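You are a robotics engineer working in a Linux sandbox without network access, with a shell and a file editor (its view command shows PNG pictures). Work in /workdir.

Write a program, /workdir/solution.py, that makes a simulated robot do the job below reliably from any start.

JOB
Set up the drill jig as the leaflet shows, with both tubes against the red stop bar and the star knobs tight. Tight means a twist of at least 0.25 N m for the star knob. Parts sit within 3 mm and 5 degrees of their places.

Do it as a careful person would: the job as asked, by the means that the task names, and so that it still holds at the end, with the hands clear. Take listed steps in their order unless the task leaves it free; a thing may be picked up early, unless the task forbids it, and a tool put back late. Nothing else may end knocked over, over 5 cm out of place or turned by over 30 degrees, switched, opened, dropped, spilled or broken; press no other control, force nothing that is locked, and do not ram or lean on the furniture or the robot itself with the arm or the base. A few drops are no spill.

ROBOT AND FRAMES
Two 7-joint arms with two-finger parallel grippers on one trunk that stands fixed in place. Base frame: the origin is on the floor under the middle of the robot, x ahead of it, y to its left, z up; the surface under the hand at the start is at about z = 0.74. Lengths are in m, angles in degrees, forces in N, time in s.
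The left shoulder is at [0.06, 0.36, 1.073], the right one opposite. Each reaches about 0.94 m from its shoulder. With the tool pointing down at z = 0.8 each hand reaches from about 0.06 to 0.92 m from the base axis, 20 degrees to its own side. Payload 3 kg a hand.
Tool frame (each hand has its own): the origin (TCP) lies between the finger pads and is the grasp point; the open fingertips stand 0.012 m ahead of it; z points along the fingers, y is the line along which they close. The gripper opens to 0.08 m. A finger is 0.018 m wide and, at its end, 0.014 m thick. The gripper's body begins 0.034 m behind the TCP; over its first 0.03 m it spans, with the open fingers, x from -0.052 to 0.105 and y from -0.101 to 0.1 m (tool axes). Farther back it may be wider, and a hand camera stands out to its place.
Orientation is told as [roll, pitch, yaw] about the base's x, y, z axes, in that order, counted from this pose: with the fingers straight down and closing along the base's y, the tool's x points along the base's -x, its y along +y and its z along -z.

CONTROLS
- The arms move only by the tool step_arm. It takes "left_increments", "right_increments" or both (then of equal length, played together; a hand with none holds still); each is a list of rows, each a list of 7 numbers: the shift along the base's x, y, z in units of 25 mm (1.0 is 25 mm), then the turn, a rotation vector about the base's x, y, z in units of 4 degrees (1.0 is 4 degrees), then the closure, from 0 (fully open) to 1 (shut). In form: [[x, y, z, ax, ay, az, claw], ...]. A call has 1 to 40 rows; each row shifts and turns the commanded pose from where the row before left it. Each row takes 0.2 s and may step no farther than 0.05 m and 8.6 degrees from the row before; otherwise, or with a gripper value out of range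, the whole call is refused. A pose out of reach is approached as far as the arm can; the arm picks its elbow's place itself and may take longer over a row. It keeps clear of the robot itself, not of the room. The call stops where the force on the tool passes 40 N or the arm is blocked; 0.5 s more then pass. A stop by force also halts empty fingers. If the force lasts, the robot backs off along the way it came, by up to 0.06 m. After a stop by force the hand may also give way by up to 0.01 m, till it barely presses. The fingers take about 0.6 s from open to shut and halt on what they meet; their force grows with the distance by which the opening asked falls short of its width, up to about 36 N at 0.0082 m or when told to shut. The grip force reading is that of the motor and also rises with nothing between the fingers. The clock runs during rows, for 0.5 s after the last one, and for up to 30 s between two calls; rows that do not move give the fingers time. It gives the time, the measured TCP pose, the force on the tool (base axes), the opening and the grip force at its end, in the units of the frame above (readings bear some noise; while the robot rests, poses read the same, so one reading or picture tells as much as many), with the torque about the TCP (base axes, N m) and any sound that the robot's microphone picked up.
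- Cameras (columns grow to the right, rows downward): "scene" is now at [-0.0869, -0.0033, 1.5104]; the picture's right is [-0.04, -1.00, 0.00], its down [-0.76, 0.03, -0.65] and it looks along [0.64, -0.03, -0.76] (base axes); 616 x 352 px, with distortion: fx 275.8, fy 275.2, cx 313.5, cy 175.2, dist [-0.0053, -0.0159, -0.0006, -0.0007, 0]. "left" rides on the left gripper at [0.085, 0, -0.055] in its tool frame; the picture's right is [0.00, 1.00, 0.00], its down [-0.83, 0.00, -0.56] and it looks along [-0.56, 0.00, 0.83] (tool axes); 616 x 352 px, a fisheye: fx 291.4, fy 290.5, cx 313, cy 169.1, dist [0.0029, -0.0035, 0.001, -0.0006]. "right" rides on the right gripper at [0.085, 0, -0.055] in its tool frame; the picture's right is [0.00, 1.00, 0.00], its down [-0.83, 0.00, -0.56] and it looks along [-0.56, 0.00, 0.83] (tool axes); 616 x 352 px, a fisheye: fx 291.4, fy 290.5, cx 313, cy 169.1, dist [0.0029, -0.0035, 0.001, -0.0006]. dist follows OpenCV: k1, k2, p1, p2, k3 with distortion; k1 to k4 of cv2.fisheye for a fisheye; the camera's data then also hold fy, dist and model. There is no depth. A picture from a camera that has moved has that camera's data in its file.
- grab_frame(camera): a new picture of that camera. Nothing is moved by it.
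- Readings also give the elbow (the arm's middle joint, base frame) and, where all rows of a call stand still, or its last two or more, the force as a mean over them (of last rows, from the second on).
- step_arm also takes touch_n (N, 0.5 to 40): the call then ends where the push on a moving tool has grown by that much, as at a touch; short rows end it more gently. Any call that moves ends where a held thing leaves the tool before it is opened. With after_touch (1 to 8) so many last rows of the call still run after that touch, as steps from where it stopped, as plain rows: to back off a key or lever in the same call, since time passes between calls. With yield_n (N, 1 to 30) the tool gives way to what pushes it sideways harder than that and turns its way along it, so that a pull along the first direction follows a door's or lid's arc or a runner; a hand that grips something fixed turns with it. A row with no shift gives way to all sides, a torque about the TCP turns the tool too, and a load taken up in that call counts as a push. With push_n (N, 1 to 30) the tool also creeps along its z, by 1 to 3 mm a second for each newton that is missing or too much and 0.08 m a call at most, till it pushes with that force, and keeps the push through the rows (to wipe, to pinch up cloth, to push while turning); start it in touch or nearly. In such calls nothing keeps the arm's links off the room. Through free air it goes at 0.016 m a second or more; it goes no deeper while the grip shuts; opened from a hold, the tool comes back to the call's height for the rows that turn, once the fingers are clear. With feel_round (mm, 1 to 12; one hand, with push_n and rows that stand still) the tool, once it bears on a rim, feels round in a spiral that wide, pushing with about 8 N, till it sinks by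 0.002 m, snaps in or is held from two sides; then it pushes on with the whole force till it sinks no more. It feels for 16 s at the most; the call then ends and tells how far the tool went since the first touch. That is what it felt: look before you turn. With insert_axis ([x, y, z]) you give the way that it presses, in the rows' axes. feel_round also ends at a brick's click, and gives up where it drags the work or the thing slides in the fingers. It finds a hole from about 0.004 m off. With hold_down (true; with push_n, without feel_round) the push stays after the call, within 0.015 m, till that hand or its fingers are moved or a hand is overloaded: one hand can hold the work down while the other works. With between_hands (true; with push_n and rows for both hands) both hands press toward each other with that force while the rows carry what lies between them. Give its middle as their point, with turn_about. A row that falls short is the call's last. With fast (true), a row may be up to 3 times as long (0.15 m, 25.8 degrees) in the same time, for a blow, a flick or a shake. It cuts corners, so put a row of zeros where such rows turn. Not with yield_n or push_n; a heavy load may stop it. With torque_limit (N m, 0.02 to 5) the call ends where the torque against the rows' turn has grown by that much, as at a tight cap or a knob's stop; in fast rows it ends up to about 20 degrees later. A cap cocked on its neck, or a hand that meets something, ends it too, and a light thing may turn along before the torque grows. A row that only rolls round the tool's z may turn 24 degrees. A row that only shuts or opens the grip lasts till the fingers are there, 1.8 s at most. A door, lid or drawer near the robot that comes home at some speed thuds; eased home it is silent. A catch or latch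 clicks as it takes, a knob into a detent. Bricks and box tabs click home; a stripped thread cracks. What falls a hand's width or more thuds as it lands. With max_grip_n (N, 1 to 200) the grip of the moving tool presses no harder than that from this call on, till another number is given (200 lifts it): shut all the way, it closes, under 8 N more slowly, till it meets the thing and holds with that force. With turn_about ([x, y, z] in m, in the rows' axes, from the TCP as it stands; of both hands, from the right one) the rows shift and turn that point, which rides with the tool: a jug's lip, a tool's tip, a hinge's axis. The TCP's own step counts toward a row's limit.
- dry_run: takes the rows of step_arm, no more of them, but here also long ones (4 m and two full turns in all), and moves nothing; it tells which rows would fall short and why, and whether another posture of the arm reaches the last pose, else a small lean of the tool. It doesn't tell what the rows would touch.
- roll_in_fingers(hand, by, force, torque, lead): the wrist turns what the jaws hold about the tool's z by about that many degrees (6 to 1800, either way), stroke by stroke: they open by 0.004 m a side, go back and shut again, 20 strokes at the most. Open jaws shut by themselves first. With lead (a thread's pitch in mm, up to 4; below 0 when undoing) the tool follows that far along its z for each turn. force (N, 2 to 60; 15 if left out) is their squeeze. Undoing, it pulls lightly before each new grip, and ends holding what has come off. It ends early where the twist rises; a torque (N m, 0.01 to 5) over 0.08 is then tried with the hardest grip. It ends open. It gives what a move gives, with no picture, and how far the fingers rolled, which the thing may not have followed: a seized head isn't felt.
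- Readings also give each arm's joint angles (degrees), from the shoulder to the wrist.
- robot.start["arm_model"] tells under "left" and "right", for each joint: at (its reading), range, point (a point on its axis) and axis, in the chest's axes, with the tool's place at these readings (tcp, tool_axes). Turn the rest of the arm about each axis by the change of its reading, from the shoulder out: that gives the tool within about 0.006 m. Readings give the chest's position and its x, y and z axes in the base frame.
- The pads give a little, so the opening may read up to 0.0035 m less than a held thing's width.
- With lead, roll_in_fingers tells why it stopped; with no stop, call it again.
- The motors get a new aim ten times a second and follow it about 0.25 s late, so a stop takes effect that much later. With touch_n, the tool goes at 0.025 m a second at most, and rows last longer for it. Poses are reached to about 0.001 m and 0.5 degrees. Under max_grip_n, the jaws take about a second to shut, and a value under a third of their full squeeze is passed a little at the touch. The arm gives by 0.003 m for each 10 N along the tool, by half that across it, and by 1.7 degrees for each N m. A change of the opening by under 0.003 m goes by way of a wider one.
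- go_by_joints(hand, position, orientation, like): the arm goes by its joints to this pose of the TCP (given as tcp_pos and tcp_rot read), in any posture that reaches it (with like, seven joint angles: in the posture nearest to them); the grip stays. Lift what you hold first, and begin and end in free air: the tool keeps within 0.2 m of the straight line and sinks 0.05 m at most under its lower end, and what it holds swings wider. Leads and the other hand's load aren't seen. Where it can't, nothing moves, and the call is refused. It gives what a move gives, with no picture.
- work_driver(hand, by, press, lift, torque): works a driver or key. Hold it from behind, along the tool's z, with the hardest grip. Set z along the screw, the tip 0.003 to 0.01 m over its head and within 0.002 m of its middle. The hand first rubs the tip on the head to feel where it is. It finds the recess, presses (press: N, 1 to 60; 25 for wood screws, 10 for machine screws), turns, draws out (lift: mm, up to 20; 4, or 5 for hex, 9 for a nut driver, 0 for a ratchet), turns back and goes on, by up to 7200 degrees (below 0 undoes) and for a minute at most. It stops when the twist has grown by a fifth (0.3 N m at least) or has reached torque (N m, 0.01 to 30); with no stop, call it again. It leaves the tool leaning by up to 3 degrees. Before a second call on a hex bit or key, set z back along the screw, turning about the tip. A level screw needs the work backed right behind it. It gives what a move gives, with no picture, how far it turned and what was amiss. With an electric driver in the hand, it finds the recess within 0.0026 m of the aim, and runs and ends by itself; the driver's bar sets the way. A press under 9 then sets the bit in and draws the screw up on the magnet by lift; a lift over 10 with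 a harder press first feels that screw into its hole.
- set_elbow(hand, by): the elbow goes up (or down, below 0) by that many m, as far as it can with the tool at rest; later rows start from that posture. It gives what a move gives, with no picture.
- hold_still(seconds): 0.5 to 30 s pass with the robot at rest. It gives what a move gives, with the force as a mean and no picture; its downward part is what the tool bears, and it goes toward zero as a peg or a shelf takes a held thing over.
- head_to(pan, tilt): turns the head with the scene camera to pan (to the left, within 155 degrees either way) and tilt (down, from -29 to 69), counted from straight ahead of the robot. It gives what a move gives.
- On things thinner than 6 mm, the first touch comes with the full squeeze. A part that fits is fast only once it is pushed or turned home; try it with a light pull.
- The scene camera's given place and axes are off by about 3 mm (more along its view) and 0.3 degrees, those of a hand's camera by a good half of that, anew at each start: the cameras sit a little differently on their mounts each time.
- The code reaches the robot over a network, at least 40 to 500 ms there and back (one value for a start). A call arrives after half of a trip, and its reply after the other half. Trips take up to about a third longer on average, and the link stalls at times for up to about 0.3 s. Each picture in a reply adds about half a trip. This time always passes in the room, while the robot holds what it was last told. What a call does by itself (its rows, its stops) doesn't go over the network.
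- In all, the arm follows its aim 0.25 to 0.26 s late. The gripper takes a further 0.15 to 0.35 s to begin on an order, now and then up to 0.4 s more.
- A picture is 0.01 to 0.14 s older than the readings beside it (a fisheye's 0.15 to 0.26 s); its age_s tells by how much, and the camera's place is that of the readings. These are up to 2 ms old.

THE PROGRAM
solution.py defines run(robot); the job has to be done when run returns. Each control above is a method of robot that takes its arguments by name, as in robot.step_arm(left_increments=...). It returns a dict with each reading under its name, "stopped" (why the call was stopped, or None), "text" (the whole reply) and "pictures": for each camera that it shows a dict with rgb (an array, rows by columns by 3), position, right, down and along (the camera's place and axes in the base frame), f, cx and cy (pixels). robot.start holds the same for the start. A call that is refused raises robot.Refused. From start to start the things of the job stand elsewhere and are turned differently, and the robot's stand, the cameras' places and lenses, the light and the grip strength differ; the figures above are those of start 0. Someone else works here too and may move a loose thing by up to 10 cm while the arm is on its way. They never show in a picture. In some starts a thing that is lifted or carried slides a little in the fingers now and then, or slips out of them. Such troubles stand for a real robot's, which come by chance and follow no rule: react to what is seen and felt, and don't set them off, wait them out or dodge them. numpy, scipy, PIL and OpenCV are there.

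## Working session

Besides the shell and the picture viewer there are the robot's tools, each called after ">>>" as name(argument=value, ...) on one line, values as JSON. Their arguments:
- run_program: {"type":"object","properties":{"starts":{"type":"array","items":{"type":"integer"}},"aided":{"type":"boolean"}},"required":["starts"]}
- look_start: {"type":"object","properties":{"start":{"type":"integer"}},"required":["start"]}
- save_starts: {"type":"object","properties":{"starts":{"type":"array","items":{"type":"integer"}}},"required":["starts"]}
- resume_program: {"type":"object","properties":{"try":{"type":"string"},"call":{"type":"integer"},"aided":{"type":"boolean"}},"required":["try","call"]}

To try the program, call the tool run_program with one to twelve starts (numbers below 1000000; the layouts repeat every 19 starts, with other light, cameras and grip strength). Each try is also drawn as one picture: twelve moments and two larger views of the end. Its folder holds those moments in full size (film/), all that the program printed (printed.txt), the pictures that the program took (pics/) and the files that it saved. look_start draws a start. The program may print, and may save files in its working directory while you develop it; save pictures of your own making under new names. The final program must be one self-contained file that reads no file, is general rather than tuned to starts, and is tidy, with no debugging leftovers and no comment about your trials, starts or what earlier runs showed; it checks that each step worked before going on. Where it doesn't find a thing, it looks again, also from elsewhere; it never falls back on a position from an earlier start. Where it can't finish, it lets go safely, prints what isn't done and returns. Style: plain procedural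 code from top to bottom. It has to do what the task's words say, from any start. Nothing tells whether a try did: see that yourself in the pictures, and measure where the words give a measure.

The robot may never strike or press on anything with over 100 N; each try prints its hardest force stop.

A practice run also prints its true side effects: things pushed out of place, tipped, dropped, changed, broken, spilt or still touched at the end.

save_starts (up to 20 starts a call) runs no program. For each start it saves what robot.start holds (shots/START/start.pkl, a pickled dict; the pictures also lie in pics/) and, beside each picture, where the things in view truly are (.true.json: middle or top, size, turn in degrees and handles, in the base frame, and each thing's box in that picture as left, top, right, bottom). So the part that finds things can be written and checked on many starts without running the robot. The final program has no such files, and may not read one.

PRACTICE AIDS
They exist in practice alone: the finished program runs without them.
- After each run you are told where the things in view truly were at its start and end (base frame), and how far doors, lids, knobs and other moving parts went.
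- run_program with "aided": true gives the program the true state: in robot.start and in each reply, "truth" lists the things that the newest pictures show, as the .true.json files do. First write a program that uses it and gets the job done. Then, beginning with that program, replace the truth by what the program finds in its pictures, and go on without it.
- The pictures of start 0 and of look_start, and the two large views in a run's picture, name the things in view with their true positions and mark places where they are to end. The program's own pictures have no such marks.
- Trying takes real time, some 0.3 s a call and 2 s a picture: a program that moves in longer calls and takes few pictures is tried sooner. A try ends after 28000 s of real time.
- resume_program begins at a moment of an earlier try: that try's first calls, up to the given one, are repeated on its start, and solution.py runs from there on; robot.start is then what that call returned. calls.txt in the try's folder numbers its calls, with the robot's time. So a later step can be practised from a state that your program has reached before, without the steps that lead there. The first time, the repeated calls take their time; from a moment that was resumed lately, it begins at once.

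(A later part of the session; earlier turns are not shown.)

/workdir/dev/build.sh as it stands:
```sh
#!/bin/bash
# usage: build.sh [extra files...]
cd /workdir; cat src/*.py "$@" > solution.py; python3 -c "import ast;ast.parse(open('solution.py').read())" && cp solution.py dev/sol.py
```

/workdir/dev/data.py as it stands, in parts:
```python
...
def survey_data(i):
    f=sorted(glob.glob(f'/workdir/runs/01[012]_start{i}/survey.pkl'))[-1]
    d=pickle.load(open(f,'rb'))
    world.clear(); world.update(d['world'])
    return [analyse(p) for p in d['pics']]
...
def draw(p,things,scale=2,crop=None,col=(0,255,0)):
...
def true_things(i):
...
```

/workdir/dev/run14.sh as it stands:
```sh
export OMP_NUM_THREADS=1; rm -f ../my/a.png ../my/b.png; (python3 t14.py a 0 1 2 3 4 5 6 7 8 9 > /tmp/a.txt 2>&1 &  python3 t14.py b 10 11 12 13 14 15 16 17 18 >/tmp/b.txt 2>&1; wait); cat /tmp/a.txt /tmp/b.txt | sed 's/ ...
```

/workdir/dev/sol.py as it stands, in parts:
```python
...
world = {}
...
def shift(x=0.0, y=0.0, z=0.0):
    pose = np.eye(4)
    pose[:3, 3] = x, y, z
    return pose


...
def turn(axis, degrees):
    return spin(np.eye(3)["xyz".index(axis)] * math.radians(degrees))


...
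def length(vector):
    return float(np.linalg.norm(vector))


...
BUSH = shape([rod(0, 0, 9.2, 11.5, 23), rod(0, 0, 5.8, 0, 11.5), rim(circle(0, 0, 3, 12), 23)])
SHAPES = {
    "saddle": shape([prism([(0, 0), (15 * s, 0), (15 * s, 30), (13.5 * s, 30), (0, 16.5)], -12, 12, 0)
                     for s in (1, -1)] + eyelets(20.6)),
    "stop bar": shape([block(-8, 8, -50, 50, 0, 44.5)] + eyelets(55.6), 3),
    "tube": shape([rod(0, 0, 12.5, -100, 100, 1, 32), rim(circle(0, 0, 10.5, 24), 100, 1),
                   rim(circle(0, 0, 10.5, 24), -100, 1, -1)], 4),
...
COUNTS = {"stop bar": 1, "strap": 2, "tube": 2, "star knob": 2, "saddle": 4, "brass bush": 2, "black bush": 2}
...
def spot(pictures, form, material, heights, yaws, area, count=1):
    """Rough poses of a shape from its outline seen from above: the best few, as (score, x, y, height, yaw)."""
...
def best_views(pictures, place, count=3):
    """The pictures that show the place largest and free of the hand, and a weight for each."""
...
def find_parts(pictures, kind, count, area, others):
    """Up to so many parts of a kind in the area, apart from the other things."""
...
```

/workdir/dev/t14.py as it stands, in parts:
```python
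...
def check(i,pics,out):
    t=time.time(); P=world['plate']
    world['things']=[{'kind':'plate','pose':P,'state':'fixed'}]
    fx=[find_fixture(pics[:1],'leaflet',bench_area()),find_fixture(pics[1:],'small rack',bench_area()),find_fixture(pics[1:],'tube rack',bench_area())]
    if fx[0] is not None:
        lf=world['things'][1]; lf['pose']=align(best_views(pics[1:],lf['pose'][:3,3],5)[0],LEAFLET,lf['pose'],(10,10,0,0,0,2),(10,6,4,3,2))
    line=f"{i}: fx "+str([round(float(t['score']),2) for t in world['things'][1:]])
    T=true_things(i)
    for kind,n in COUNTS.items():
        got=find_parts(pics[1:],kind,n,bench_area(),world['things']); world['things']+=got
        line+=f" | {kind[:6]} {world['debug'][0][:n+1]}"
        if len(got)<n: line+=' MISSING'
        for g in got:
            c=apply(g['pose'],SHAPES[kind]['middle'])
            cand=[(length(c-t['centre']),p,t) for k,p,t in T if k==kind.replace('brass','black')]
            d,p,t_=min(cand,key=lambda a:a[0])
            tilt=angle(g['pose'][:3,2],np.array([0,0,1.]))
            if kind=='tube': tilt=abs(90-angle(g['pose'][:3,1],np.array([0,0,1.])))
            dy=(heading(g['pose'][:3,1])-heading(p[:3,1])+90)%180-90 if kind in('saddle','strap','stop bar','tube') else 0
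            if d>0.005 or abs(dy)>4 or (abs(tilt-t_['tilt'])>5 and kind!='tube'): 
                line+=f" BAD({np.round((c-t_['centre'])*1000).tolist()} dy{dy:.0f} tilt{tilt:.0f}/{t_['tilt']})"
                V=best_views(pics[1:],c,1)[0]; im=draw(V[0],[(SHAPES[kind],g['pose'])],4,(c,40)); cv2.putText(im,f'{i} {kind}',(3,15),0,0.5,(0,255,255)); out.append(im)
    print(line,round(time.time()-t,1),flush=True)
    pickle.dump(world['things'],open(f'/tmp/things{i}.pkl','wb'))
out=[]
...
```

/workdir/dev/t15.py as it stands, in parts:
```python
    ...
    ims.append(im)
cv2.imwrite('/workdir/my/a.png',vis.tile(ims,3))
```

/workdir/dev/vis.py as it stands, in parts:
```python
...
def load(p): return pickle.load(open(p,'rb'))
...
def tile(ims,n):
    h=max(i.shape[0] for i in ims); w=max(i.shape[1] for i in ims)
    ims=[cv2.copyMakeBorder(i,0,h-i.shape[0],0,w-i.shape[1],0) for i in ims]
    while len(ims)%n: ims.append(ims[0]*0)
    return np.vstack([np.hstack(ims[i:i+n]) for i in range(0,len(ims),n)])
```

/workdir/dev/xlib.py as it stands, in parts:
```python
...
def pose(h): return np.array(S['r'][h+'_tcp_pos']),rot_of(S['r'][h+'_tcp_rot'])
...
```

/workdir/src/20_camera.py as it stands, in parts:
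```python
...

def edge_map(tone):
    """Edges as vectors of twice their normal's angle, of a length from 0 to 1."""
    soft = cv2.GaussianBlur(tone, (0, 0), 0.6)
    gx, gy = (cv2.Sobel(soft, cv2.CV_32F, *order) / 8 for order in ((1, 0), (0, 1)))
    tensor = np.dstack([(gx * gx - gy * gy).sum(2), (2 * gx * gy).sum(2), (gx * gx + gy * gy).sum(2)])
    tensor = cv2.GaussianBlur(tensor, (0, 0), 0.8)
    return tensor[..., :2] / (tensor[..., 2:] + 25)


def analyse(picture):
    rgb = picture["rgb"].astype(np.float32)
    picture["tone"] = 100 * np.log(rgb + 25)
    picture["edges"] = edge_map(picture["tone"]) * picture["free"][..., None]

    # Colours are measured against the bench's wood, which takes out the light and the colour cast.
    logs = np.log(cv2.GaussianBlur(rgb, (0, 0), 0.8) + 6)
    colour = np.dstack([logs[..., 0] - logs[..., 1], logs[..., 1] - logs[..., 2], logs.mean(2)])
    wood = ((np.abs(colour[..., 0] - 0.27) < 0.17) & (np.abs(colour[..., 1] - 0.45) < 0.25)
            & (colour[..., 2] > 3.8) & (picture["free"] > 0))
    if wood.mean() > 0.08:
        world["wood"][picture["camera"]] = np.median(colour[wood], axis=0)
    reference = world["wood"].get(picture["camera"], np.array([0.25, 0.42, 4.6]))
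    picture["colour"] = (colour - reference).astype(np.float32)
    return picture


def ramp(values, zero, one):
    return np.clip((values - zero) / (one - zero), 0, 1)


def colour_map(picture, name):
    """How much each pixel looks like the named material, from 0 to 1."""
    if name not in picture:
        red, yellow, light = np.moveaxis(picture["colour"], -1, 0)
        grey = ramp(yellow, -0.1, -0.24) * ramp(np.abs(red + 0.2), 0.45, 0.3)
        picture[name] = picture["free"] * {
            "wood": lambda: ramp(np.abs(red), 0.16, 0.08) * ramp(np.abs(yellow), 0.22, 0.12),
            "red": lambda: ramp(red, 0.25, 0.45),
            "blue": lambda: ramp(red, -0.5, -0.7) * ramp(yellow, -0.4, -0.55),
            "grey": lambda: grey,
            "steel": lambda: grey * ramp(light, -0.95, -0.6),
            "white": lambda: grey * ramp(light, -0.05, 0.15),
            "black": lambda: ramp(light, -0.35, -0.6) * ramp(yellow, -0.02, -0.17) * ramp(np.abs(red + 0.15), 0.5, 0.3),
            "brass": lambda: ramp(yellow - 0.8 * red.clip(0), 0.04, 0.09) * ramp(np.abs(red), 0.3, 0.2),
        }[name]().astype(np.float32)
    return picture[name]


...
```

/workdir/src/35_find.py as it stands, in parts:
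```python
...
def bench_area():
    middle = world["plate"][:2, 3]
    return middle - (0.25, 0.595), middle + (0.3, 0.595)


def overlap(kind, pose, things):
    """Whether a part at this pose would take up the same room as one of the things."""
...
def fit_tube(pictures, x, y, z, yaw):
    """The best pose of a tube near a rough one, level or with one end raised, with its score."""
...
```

```bash
cd /workdir && python3 -c "
import cv2,sys
sys.path.insert(0,'dev'); import vis
a=cv2.imread('my/a.png'); b=cv2.imread('my/b.png')
cv2.imwrite('my/c.png',vis.tile([x for x in (a,b) if x is not None],1))"; cat src/35_find.py | sed -n 1,200p
```

```text
# ---------------------------------------------------------------------------- finding things

CELL = 2 * MM


def grid(reach, step, heights=(0,)):
    span = np.arange(-reach, reach + step / 2, step)
    return np.array(list(itertools.product(span, span, heights))) * MM


def footprint(solids, pose, corner, size, raised=False):
    """The solids seen from above, on cells from the corner on: where they are, or how high they reach."""
    cells = np.zeros(size, np.float32)
    for points in sorted((apply(pose, solid["corners"]) for solid in solids), key=lambda points: points[:, 2].max()):
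        outline = np.round((points[:, :2] - corner) / CELL * 8).astype(np.int32)[:, ::-1]
        cv2.fillConvexPoly(cells, cv2.convexHull(outline.copy()), float(points[:, 2].max()) if raised else 1.0, shift=3)
    return cells


def top_view(pictures, material, height, area):
    """Colour and edges of all pictures, merged on a level plane over an area (two corners)."""
    xs, ys = (np.arange(low, high, CELL, dtype=np.float32) for low, high in zip(*area))
    total, weights = np.zeros((len(xs), len(ys), 3), np.float32), np.full((len(xs), len(ys), 1), 1e-4, np.float32)
    for picture in pictures:
        eye = picture["pose"][:3, 3]
        span = 1.5 * (eye[2] - height)
        rows, columns = (slice(*np.searchsorted(v, (c - span, c + span))) for v, c in zip((xs, ys), eye))
        plane = np.stack(np.broadcast_arrays(xs[rows, None], ys[columns], height), -1)
        if min(plane.shape) < 3:
            continue
        pixels = project(picture, plane)
        weight = (sample(picture["free"], pixels) > 0.99) * ((eye[2] - height) / np.sum((plane - eye) ** 2, -1)) ** 4
        weight = cv2.erode(weight.astype(np.float32), np.ones((3, 3)))[..., None]
        total[rows, columns] += weight * np.dstack([sample(colour_map(picture, material), pixels),
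                                                    edge_map(0.5 * sample(picture["tone"], pixels))])
        weights[rows, columns] += weight
    return total / weights


def spot(pictures, form, material, heights, yaws, area, count=1):
    """Rough poses of a shape from its outline seen from above: the best few, as (score, x, y, height, yaw)."""
    half = math.ceil(form["radius"] / CELL) + 6
    found = []
    for height in heights:
        view = top_view(pictures, material, height, area)
        for yaw in yaws:
            pose = turn("z", yaw) @ shift(*-form["middle"])
            face = footprint(form["solids"], pose, -half * CELL, (2 * half + 1,) * 2)
            ring = cv2.dilate(face, np.ones((9, 9))) - cv2.dilate(face, np.ones((3, 3)))
            edges = edge_map(20 * face[..., None].repeat(3, 2))
            inner, outer, *lines = (
                cv2.filter2D(view[..., layer], -1, kernel, borderType=cv2.BORDER_REPLICATE) for layer, kernel in
                ((0, face / face.sum()), (0, ring / ring.sum()), (1, edges[..., 0]), (2, edges[..., 1])))
            score = inner * (1 - 0.7 * outer + (2 if half > 40 else 0.5) * sum(lines) / np.hypot(*edges.T).sum())
            for i, j in np.argwhere((score > 0.15) & (score >= cv2.dilate(score, np.ones((7, 7))))):
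                found.append((float(score[i, j]), area[0][0] + i * CELL, area[0][1] + j * CELL, height, yaw))
    best = []
    for item in sorted(found, reverse=True):
        near = [other for other in best if math.dist(item[1:3], other[1:3]) < max(0.014, 0.25 * form["radius"])]
        if not near and len(best) < count:
            best.append(item)
    return best


def best_views(pictures, place, count=3):
    """The pictures that show the place largest and free of the hand, and a weight for each."""
    around = place + np.array([(0, 0, 0), (1, 0, 0), (-1, 0, 0), (0, 1, 0), (0, -1, 0)]) * 0.015
    weights = []
    for picture in pictures:
        away = picture["pose"][:3, 3] - place
        weights.append(sample(picture["free"], project(picture, around)).mean() ** 2 * away[2] / length(away) ** 3)
    chosen = [i for i in np.argsort(weights)[::-1][:count] if weights[i] > 0.15 * max(weights)]
    return [pictures[i] for i in chosen], np.array([weights[i] for i in chosen])


def agreement(views, form, pose, material, offsets=np.zeros((1, 3)), cover=()):
    """How well the shape, at each offset from the pose, agrees with the weighted pictures: up to about 1."""
    total, weights = np.zeros(len(offsets)), 1e-6
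    for picture, weight in zip(*views):
        edge, inner, outer, share = likeness(picture, form, pose, material, offsets, cover)
        total += weight * share * (0.7 * edge + 0.45 * (inner - 0.6 * outer)) * ramp(inner, -0.1, 0.35)
        weights += weight * np.maximum(share, 0.4)
    return total / weights


def bench_area():
    middle = world["plate"][:2, 3]
    return middle - (0.25, 0.595), middle + (0.3, 0.595)


def overlap(kind, pose, things):
    """Whether a part at this pose would take up the same room as one of the things."""
    for thing in things:
        for (a, pose_a), (b, pose_b) in itertools.permutations(((kind, pose), (thing["kind"], thing["pose"]))):
            core = SHAPES[a]["middle"] + 0.7 * (SHAPES[a]["points"] - SHAPES[a]["middle"])
            if inside(SHAPES[b]["solids"], apply(inverse(pose_b) @ pose_a, core)).mean() > 0.12:
                return True
    return False


def find_fixture(pictures, kind, area):
    """Finds something that stands on the bench roughly square to the robot, and adds it to the things."""
    form, material = SHAPES[kind], MATERIALS[kind]
    outline = LEAFLET_FOOT if kind == "leaflet" else form
    level = world["table"] + np.ptp(outline["solids"][0]["corners"][:, 2])
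    best = (0.35, None)
    for _, x, y, _, yaw in spot(pictures, outline, material, [level], range(-20, 21, 2), area, 6):
        pose = shift(x, y, world["table"] - form["corners"][:, 2].min()) @ turn("z", yaw) @ shift(*-outline["middle"][:2])
        if not overlap(kind, pose, world["things"]):
            views = best_views(pictures, pose[:3, 3], 4)
            pose = align(views[0], form, pose, (10, 10, 0, 0, 0, 3))
            best = max(best, (agreement(views, form, pose, material)[0], pose), key=lambda item: item[0])
    if best[1] is not None:
        world["things"].append({"kind": kind, "pose": best[1], "state": "fixed", "score": best[0]})
    return best[1]


def floor_heights(place):
    """The heights of the topmost level faces at the place on which something can stand."""
    heights = {world["table"]}
    for thing in world["things"]:
        if thing["state"] == "fixed" and thing["kind"] != "leaflet":
            local = apply(inverse(thing["pose"]), np.r_[place[:2], 0])[:2]
            for solid in SHAPES[thing["kind"]]["solids"]:
                low, high = solid["corners"].min(0), solid["corners"].max(0)
                if min(high[:2] - low[:2]) > 0.03 and all((local > low[:2]) & (local < high[:2])):
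                    heights.add(thing["pose"][2, 3] + high[2])
    return sorted(heights)[-2:]


def fit_part(pictures, kind, x, y, cover=()):
    """The best pose of a part near a spot, in whichever way it may lie, with its score."""
    form, material, offsets = SHAPES[kind], MATERIALS[kind], grid(8, 2)
    views = best_views(pictures, np.array([x, y, world["table"] + 0.015]))
    found = []
    for lie, (rest, repeat) in enumerate(LIES[kind]):
        guesses = []
        for floor, yaw in itertools.product(floor_heights((x, y)), range(0, repeat, 10 if form["radius"] > 0.04 else 20)):
            pose = shift(x, y, floor) @ turn("z", yaw) @ rest
            scores = agreement((views[0][:2], views[1][:2]), form, pose, material, offsets, cover)
            guesses.append((scores.max(), shift(*offsets[scores.argmax()]) @ pose))
        for _, pose in sorted(guesses, key=lambda guess: -guess[0])[:2]:
            pose = align(views[0], form, pose, (4, 4, 0, 0, 0, 10), (3, 2, 2), cover=cover)
            found.append((agreement(views, form, pose, material, cover=cover)[0] - 0.03 * bool(lie), pose))
    return max(found, key=lambda item: item[0])


def fit_tube(pictures, x, y, z, yaw):
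    """The best pose of a tube near a rough one, level or with one end raised, with its score."""
    form = SHAPES["tube"]
    views = best_views(pictures, np.array([x, y, z]), 5)
    found = []
    for slope in (0, -10, 10):
        pose = shift(x, y, z) @ turn("z", yaw) @ turn("x", slope)
        offsets = np.array(list(itertools.product(range(-6, 7, 2), range(-16, 17, 2), range(-8, 9, 4)))) * MM
        offsets = offsets @ pose[:3, :3].T
        pose = shift(*offsets[agreement(views, form, pose, "steel", offsets).argmax()]) @ pose
        pose = align(views[0], form, pose, (5, 10, 8, 6, 0, 4), (5, 4, 3, 2, 2), pose[:3, :3])
        found.append((agreement(views, form, pose, "steel")[0], pose))
    return max(found, key=lambda item: item[0])


def find_parts(pictures, kind, count, area, others):
    """Up to so many parts of a kind in the area, apart from the other things."""
    form, table = SHAPES[kind], world["table"]
    rest, repeat = LIES[kind][0]
    if kind == "tube":
        spots = spot(pictures, form, "steel", table + np.array([0.013, 0.028]), range(0, 180, 4), area, 20)
    else:
        height = table + 0.7 * form["corners"][:, 2].max()
        spots = spot(pictures, form, MATERIALS[kind], [height], range(0, repeat, 12), area, 60)
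    found = []
    for _, x, y, z, yaw in spots:
        rough = shift(x, y, floor_heights((x, y))[-1]) @ turn("z", yaw) @ rest
        if len(found) < count + 4 and not overlap(kind, shift(x, y, z) @ turn("z", yaw) if kind == "tube" else rough, others):
            found.append(fit_tube(pictures, x, y, z, yaw) if kind == "tube" else fit_part(pictures, kind, x, y))
    world["debug"] = sorted([round(float(f[0]), 2) for f in found])[::-1], [round(s[0], 2) for s in spots[:count + 3]]
    chosen = []
    for score, pose in sorted(found, key=lambda item: -item[0]):
        if score > 0.35 and len(chosen) < count and not overlap(kind, pose, others + chosen):
            chosen.append({"kind": kind, "pose": pose, "state": "loose", "score": score})
    return chosen
```

View /workdir/my/c.png

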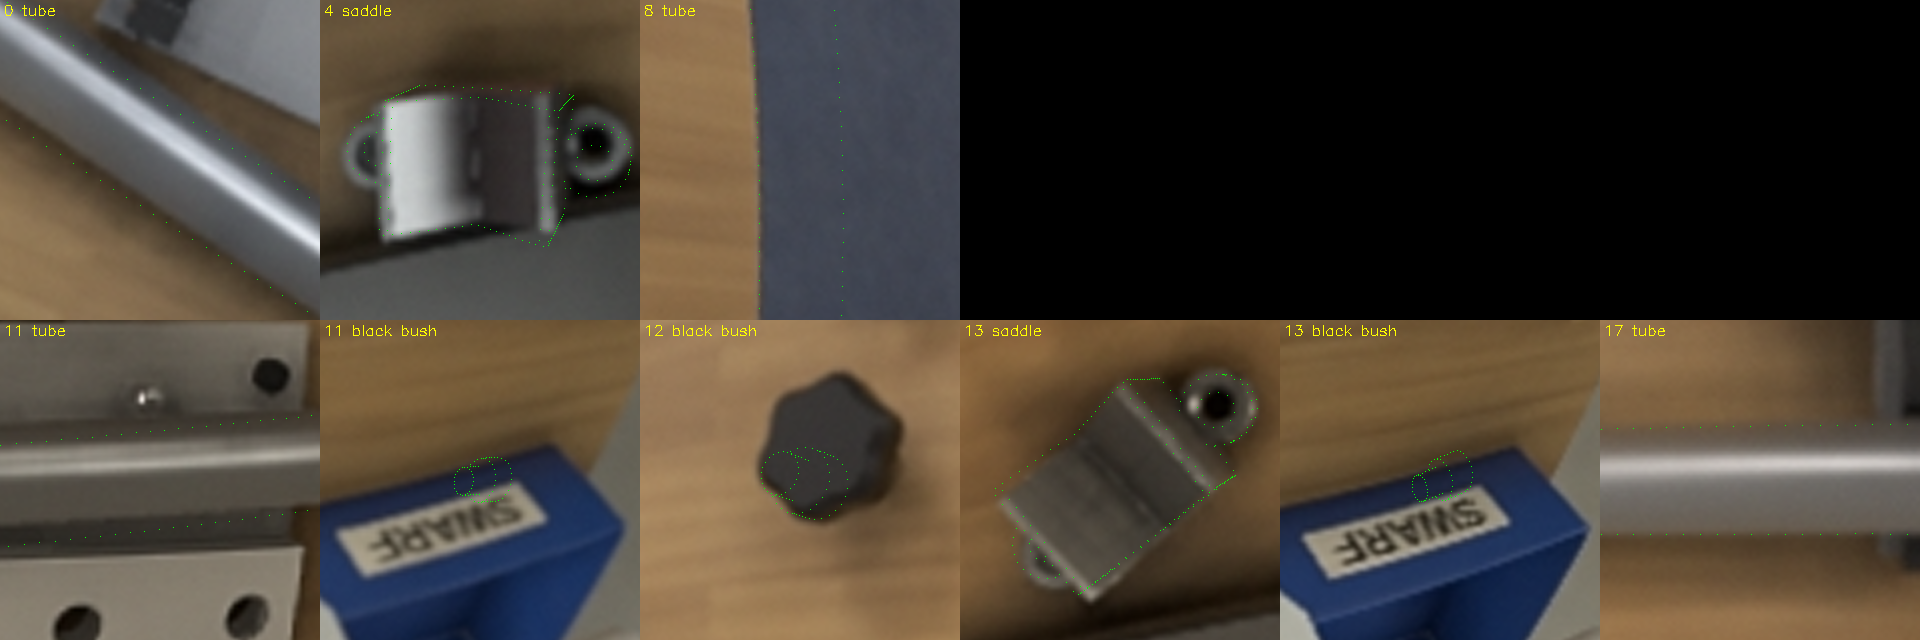

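```bash
cd /workdir && python3 - <<'E'
s=open('src/20_camera.py').read()
s=s.replace('''    picture["tone"] = 100 * np.log(rgb + 25)
''','''    # Changes of hue count for more than changes of brightness, which may be mere shadows.
    tone = 100 * np.log(rgb + 25)
    picture["tone"] = HUE * tone - (HUE - 1) * tone.mean(2, keepdims=True)
''').replace("def edge_map(tone):","import os\nHUE = float(os.environ.get('HUE', 3))\n\n\ndef edge_map(tone):")
s=s.replace('''grey = ramp(yellow, -0.1, -0.24) * ramp(np.abs(red + 0.2), 0.45, 0.3)''','''plain = ramp(np.abs(red + 0.15), 0.35, 0.22) * ramp(yellow, -0.6, -0.48)
        grey = plain * ramp(yellow, -0.06, -0.2)''')
s=s.replace('''ramp(light, -0.35, -0.6) * ramp(yellow, -0.02, -0.17) * ramp(np.abs(red + 0.15), 0.5, 0.3),''','''plain * ramp(light, -0.35, -0.6) * ramp(yellow, 0.0, -0.15),''')
open('src/20_camera.py','w').write(s)
s=open('src/35_find.py').read()
s=s.replace('''            found.append(fit_tube(pictures, x, y, z, yaw) if kind == "tube" else fit_part(pictures, kind, x, y))
''','''            cover = cover_near(others, (x, y))
            found.append(fit_tube(pictures, x, y, z, yaw) if kind == "tube" else fit_part(pictures, kind, x, y, cover))
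''')
s=s.replace('''        if score > 0.35 and len(chosen) < count and not overlap(kind, pose, others + chosen):''','''        on_bench = all((pose[:2, 3] > bench_area()[0]) & (pose[:2, 3] < bench_area()[1]))
        if score > 0.35 and on_bench and len(chosen) < count and not overlap(kind, pose, others + chosen):''')
s=s.replace('''def fit_part(''','''def cover_near(things, place):
    """The parts close enough to the place to hide some of it."""
    return [(SHAPES[thing["kind"]], thing["pose"]) for thing in things if thing["state"] != "fixed"
            and length(thing["pose"][:2, 3] - place[:2]) < SHAPES[thing["kind"]]["radius"] + 0.04]


def fit_part(''')
s=s.replace("if len(found) < count + 4 and","if len(found) < count + 5 and")
open('src/35_find.py','w').write(s)
E
dev/build.sh dev/exp_survey.py; cd dev; python3 - <<'E'
s=open('t14.py').read()
s=s.replace("            if d>0.005","            if d<0.02: ERR.append((kind,*((c-t_['centre']-(P[:3,3]-np.round(P[:3,3]-[0.02,0,0.006],2)-[0.02,0,0.006]))*1000),dy))\n            if d>0.006")
s=s.replace("out=[]\n","out=[]; ERR=[]\n")
s+='''
for k in COUNTS:
    e=np.array([r[1:] for r in ERR if r[0]==k]); print(k,'mean',np.round(e.mean(0),1),'sd',np.round(e.std(0),1))
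'''
s=s.replace("np.round(P[:3,3]-[0.02,0,0.006],2)","np.r_[np.round((P[:2,3]-[0.02,0])*20)/20,0.75]")
open('t14.py','w').write(s)
E
bash run14.sh
```

```text
0: fx [.77 .84 .62] | stop b [.89 .59] | strap [.98 .98 .92] | tube [.97 .75 .64] | star k [.92 .91 .36] | saddle [.71 .7 .67 .62 .4] | brass  [.75 .71] | black  [.9 .72 .52] 16.1
1: fx [.89 .84 .48] | stop b [.94 .8] | strap [.92 .91 .79] | tube [.82 .82 .46] | star k [.88 .68 .34] | saddle [.69 .65 .65 .63 .39] | brass  [.76 .74 .07] | black  [.69 .67 .61] 15.6
2: fx [.89 .87 .45] | stop b [.97 .58] | strap [.9 .86 .58] | tube [.8 .73 .58] | star k [.9 .81 .35] | saddle [.73 .7 .66 .61 .39] | brass  [.75 .73] | black  [.81 .66 .52] 17.4
3: fx [.9 .87 .52] | stop b [.93 .93] | strap [.98 .97 .9] | tube [.84 .79 .61] | star k [.89 .88 .34] | saddle [.71 .71 .68 .66 .41] | brass  [.82 .78] | black  [.86 .78 .52] 16.3
4: fx [.77 .81 .65] | stop b [.97 .65] | strap [.95 .95 .63] | tube [1.0 .8 .62] | star k [.88 .87 .37] | saddle [.76 .71 .7 .61 .35] BAD([-2.0 -1.0 -2.0] dy-6 tilt0/0) | brass  [.62 .49 .08] | black  [.87 .81 .55] 16.4
5: fx [.82 .83 .66] | stop b [.98 .57] | strap [.96 .95 .82] | tube [.89 .8 .42] | star k [.94 .83 .35] | saddle [.7 .67 .65 .62 .36] | brass  [.79 .72 .1] | black  [.84 .78 .51] 16.3
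6: fx [.89 .87 .49] | stop b [.87 .52] | strap [.94 .9 .63] | tube [.8 .8] | star k [.89 .85 .33] | saddle [.79 .78 .69 .68 .41] | brass  [.8 .71 .08] | black  [.87 .7 .56] 15.9
7: fx [.83 .82 .6] | stop b [.99 .76] | strap [.95 .89 .62] | tube [.85 .78 .71] | star k [.87 .87 .36] | saddle [.78 .72 .7 .66 .4] | brass  [.78 .78 .09] | black  [.79 .72 .51] 16.1
8: fx [.93 .75 .63] | stop b [.93 .93] | strap [1.01 .92 .74] | tube [.83 .53 .51] MISSING | star k [.86 .86 .36] | saddle [.8 .73 .72 .7 .38] | brass  [.82 .75 .07] | black  [.83 .79 .55] 17.1
9: fx [.9 .75 .67] | stop b [.91 .64] | strap [.93 .87 .79] | tube [.91 .76 .56] | star k [.88 .86 .34] | saddle [.76 .74 .68 .68 .46] | brass  [.74 .73 .13] | black  [.84 .79 .59] 15.9
stop bar mean [ .1  .7  .3 -0. ] sd [.7 .5 0.  .3]
strap mean [.2 .5 0.  .1] sd [.6 .6 0.  .3]
tube mean [ .3 -.3  .8  0. ] sd [.5 .4 1.2 .2]
star knob mean [-.1 -.6  .5  0. ] sd [.6 .4 0.  0. ]
saddle mean [-.3  .3  0.   .1] sd [.5 .5 0.  1.3]
brass bush mean [ 0.  -.3  .5  0. ] sd [.7 .4 .1 0. ]
black bush mean [-.2 -.7  .5  0. ] sd [.6 .6 .1 0. ]
10: fx [.85 .87 .48] | stop b [.89 .89] | strap [.94 .94 .6] | tube [.84 .79 .36] | star k [.92 .91 .41] | saddle [.75 .71 .68 .68 .39] | brass  [.8 .76 .07] | black  [.91 .9 .55] 16.4
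11: fx [.89 .79 .67] | stop b [.94 .67] | strap [.86 .86 .59] | tube [.82 .69 .55] | star k [.83 .82 .35] | saddle [.72 .7 .69 .66 .35] | brass  [.73 .71 .13] | black  [.77 .68 .53] 16.4
12: fx [.87 .84 .47] | stop b [.92 .88] | strap [.95 .94 .94] | tube [.84 .81 .51] | star k [.88 .88 .43] | saddle [.81 .73 .72 .7 .39] | brass  [.78 .72 .07] | black  [.72 .54 .5] MISSING 16.9
13: fx [.9 .84 .48] | stop b [.94 .69] | strap [.93 .89 .6] | tube [.81 .79 .61] | star k [.94 .88 .31] | saddle [.78 .72 .65 .63 .4] BAD([3.0 .0 -1.0] dy-5 tilt0/0) | brass  [.78 .7 .09] | black  [.83 .54 .5] 16.4
14: fx [.83 .81 .64] | stop b [.96 .95] | strap [.94 .77 .42] | tube [.93 .79 .54] | star k [.87 .86 .4] | saddle [.78 .7 .7 .63 .37] | brass  [.83 .62] | black  [.83 .76 .58] 15.7
15: fx [.87 .84 .68] | stop b [.86 .85] | strap [.96 .93 .5] | tube [.94 .8 .43] | star k [.95 .91 .37] | saddle [.75 .72 .71 .69 .39] | brass  [.69 .61 .12] | black  [.77 .67 .52] 16.3
16: fx [.89 .84 .67] | stop b [.86 .85] | strap [.92 .63 .61] | tube [1.0 .8 .54] | star k [.88 .84 .39] | saddle [.74 .71 .7 .55 .38] | brass  [.76 .72 .05] | black  [.91 .85 .5] 16.0
17: fx [.82 .83 .57] | stop b [.92 .91] | strap [.93 .88 .49] | tube [.79 .55 .46] BAD([218.0 345.0 -1.0] dy-2 tilt2/0) | star k [.93 .88 .35] | saddle [.77 .71 .66 .65 .4] | brass  [.7 .64 .05] | black  [.88 .8 .58] 15.4
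18: fx [.86 .8 .49] | stop b [.95 .58] | strap [.89 .79 .75] | tube [.83 .78 .51] | star k [.93 .87 .34] | saddle [.74 .69 .68 .63 .38] | brass  [.75 .75 .1] | black  [.73 .7 .48] 16.0
stop bar mean [.8 .4 .3 .3] sd [.6 .7 0.  .6]
strap mean [.1 .4 0.  .1] sd [.4 .5 0.  .4]
tube mean [ .2 -.2  1.4 -0. ] sd [.7 .2 1.1 .4]
star knob mean [-.2 -.6  .5  0. ] sd [.3 .5 0.  0. ]
saddle mean [ 0.   .3  0.  -.1] sd [.8 .6 0.  1.2]
brass bush mean [-.6 -.6  .5  0. ] sd [.5 .3 .1 0. ]
black bush mean [-.3 -.3  .5  0. ] sd [.5 .5 .1 0. ]
```

```bash
cd /workdir/dev; cat > t16.py <<'E'
from data import *
ims=[]
for i in (8,17):
    pics=survey_data(i); world['things']=pickle.load(open(f'/tmp/things{i}.pkl','rb'))[:7]
    T=[t for k,p,t in true_things(i) if k=='tube']; print([(t['centre'],t['yaw']) for t in T])
    sp=spot(pics[1:],SHAPES['tube'],'steel',world['table']+np.array([0.013,0.028]),range(0,180,4),bench_area(),10)
    for s,x,y,z,yaw in sp:
        sc,p=fit_tube(pics[1:],x,y,z,yaw); print(np.round([s,x,y,z,yaw],3).tolist(),overlap('tube',shift(x,y,z)@turn('z',yaw),world['things']),round(sc,2),np.round(p[:3,3],3),overlap('tube',p,world['things']))
    t=T[0] if i==8 else T[1]
    for v in best_views(pics[1:],np.array(t['centre']),2)[0]: ims.append(draw(v,[],2,(t['centre'],120)))
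for i in (1,9,14,17):
    pics=survey_data(i); th=pickle.load(open(f'/tmp/things{i}.pkl','rb')); world['things']=th
    g=find_parts(pics[1:],'black bush',2,bench_area(),th)
    for q in g[:1]:
        c=q['pose'][:3,3]; im=draw(best_views(pics[1:],c,1)[0][0],[(BUSH,q['pose'])],4,(c,60)); cv2.putText(im,'%d %.2f'%(i,q['score']),(3,15),0,0.5,(0,255,255)); ims.append(im)
cv2.imwrite('/workdir/my/a.png',vis.tile(ims,4))
E
python3 t16.py
```

```text
[([0.398, -0.254, 0.766], -89.0), ([0.55, -0.25, 0.77], -90.0)]
[1.8, 0.417, -0.245, 0.752, 0.0] True 0.63 [ 0.416 -0.23   0.755] True
[1.656, 0.549, -0.251, 0.767, 0.0] False 0.83 [ 0.549 -0.251  0.771] False
[1.422, 0.683, 0.165, 0.752, 4.0] True 0.64 [0.686 0.158 0.751] True
[1.358, 0.687, 0.125, 0.752, 4.0] True 0.6 [0.69  0.123 0.75 ] True
[1.306, 0.537, 0.005, 0.752, 0.0] True 0.55 [0.535 0.01  0.755] True
[1.3, 0.401, 0.095, 0.752, 0.0] True 0.53 [0.401 0.089 0.753] True
[1.298, 0.401, 0.005, 0.752, 0.0] True 0.54 [0.4   0.01  0.751] True
[1.297, 0.537, 0.095, 0.752, 0.0] True 0.54 [0.536 0.089 0.755] True
[1.282, 0.705, -0.051, 0.752, 8.0] True 0.68 [ 0.706 -0.049  0.753] True
[1.267, 0.341, -0.229, 0.752, 0.0] True 0.46 [ 0.341 -0.231  0.744] True
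[([0.69, -0.25, 0.77], -90.0), ([0.751, -0.351, 0.765], -88.0)]
[1.948, 0.757, -0.359, 0.752, 0.0] True 0.77 [ 0.754 -0.349  0.761] False
[1.667, 0.691, -0.251, 0.767, 0.0] False 0.79 [ 0.691 -0.251  0.77 ] False
[1.629, 0.761, -0.303, 0.752, 0.0] True 0.62 [ 0.757 -0.317  0.762] False
[1.527, 0.909, -0.033, 0.752, 0.0] True 0.63 [ 0.908 -0.029  0.759] False
[1.447, 0.911, 0.167, 0.752, 0.0] True 0.61 [0.914 0.177 0.754] True
[1.428, 0.909, 0.013, 0.752, 0.0] True 0.6 [0.907 0.013 0.76 ] False
[1.356, 0.911, 0.087, 0.752, 0.0] True 0.53 [0.91  0.091 0.758] False
[1.324, 0.675, -0.273, 0.752, 0.0] True 0.59 [ 0.675 -0.281  0.75 ] True
[1.313, 0.619, -0.231, 0.752, 0.0] True 0.48 [ 0.619 -0.23   0.755] True
[1.303, 0.739, 0.095, 0.752, 0.0] True 0.54 [0.738 0.093 0.754] True
```

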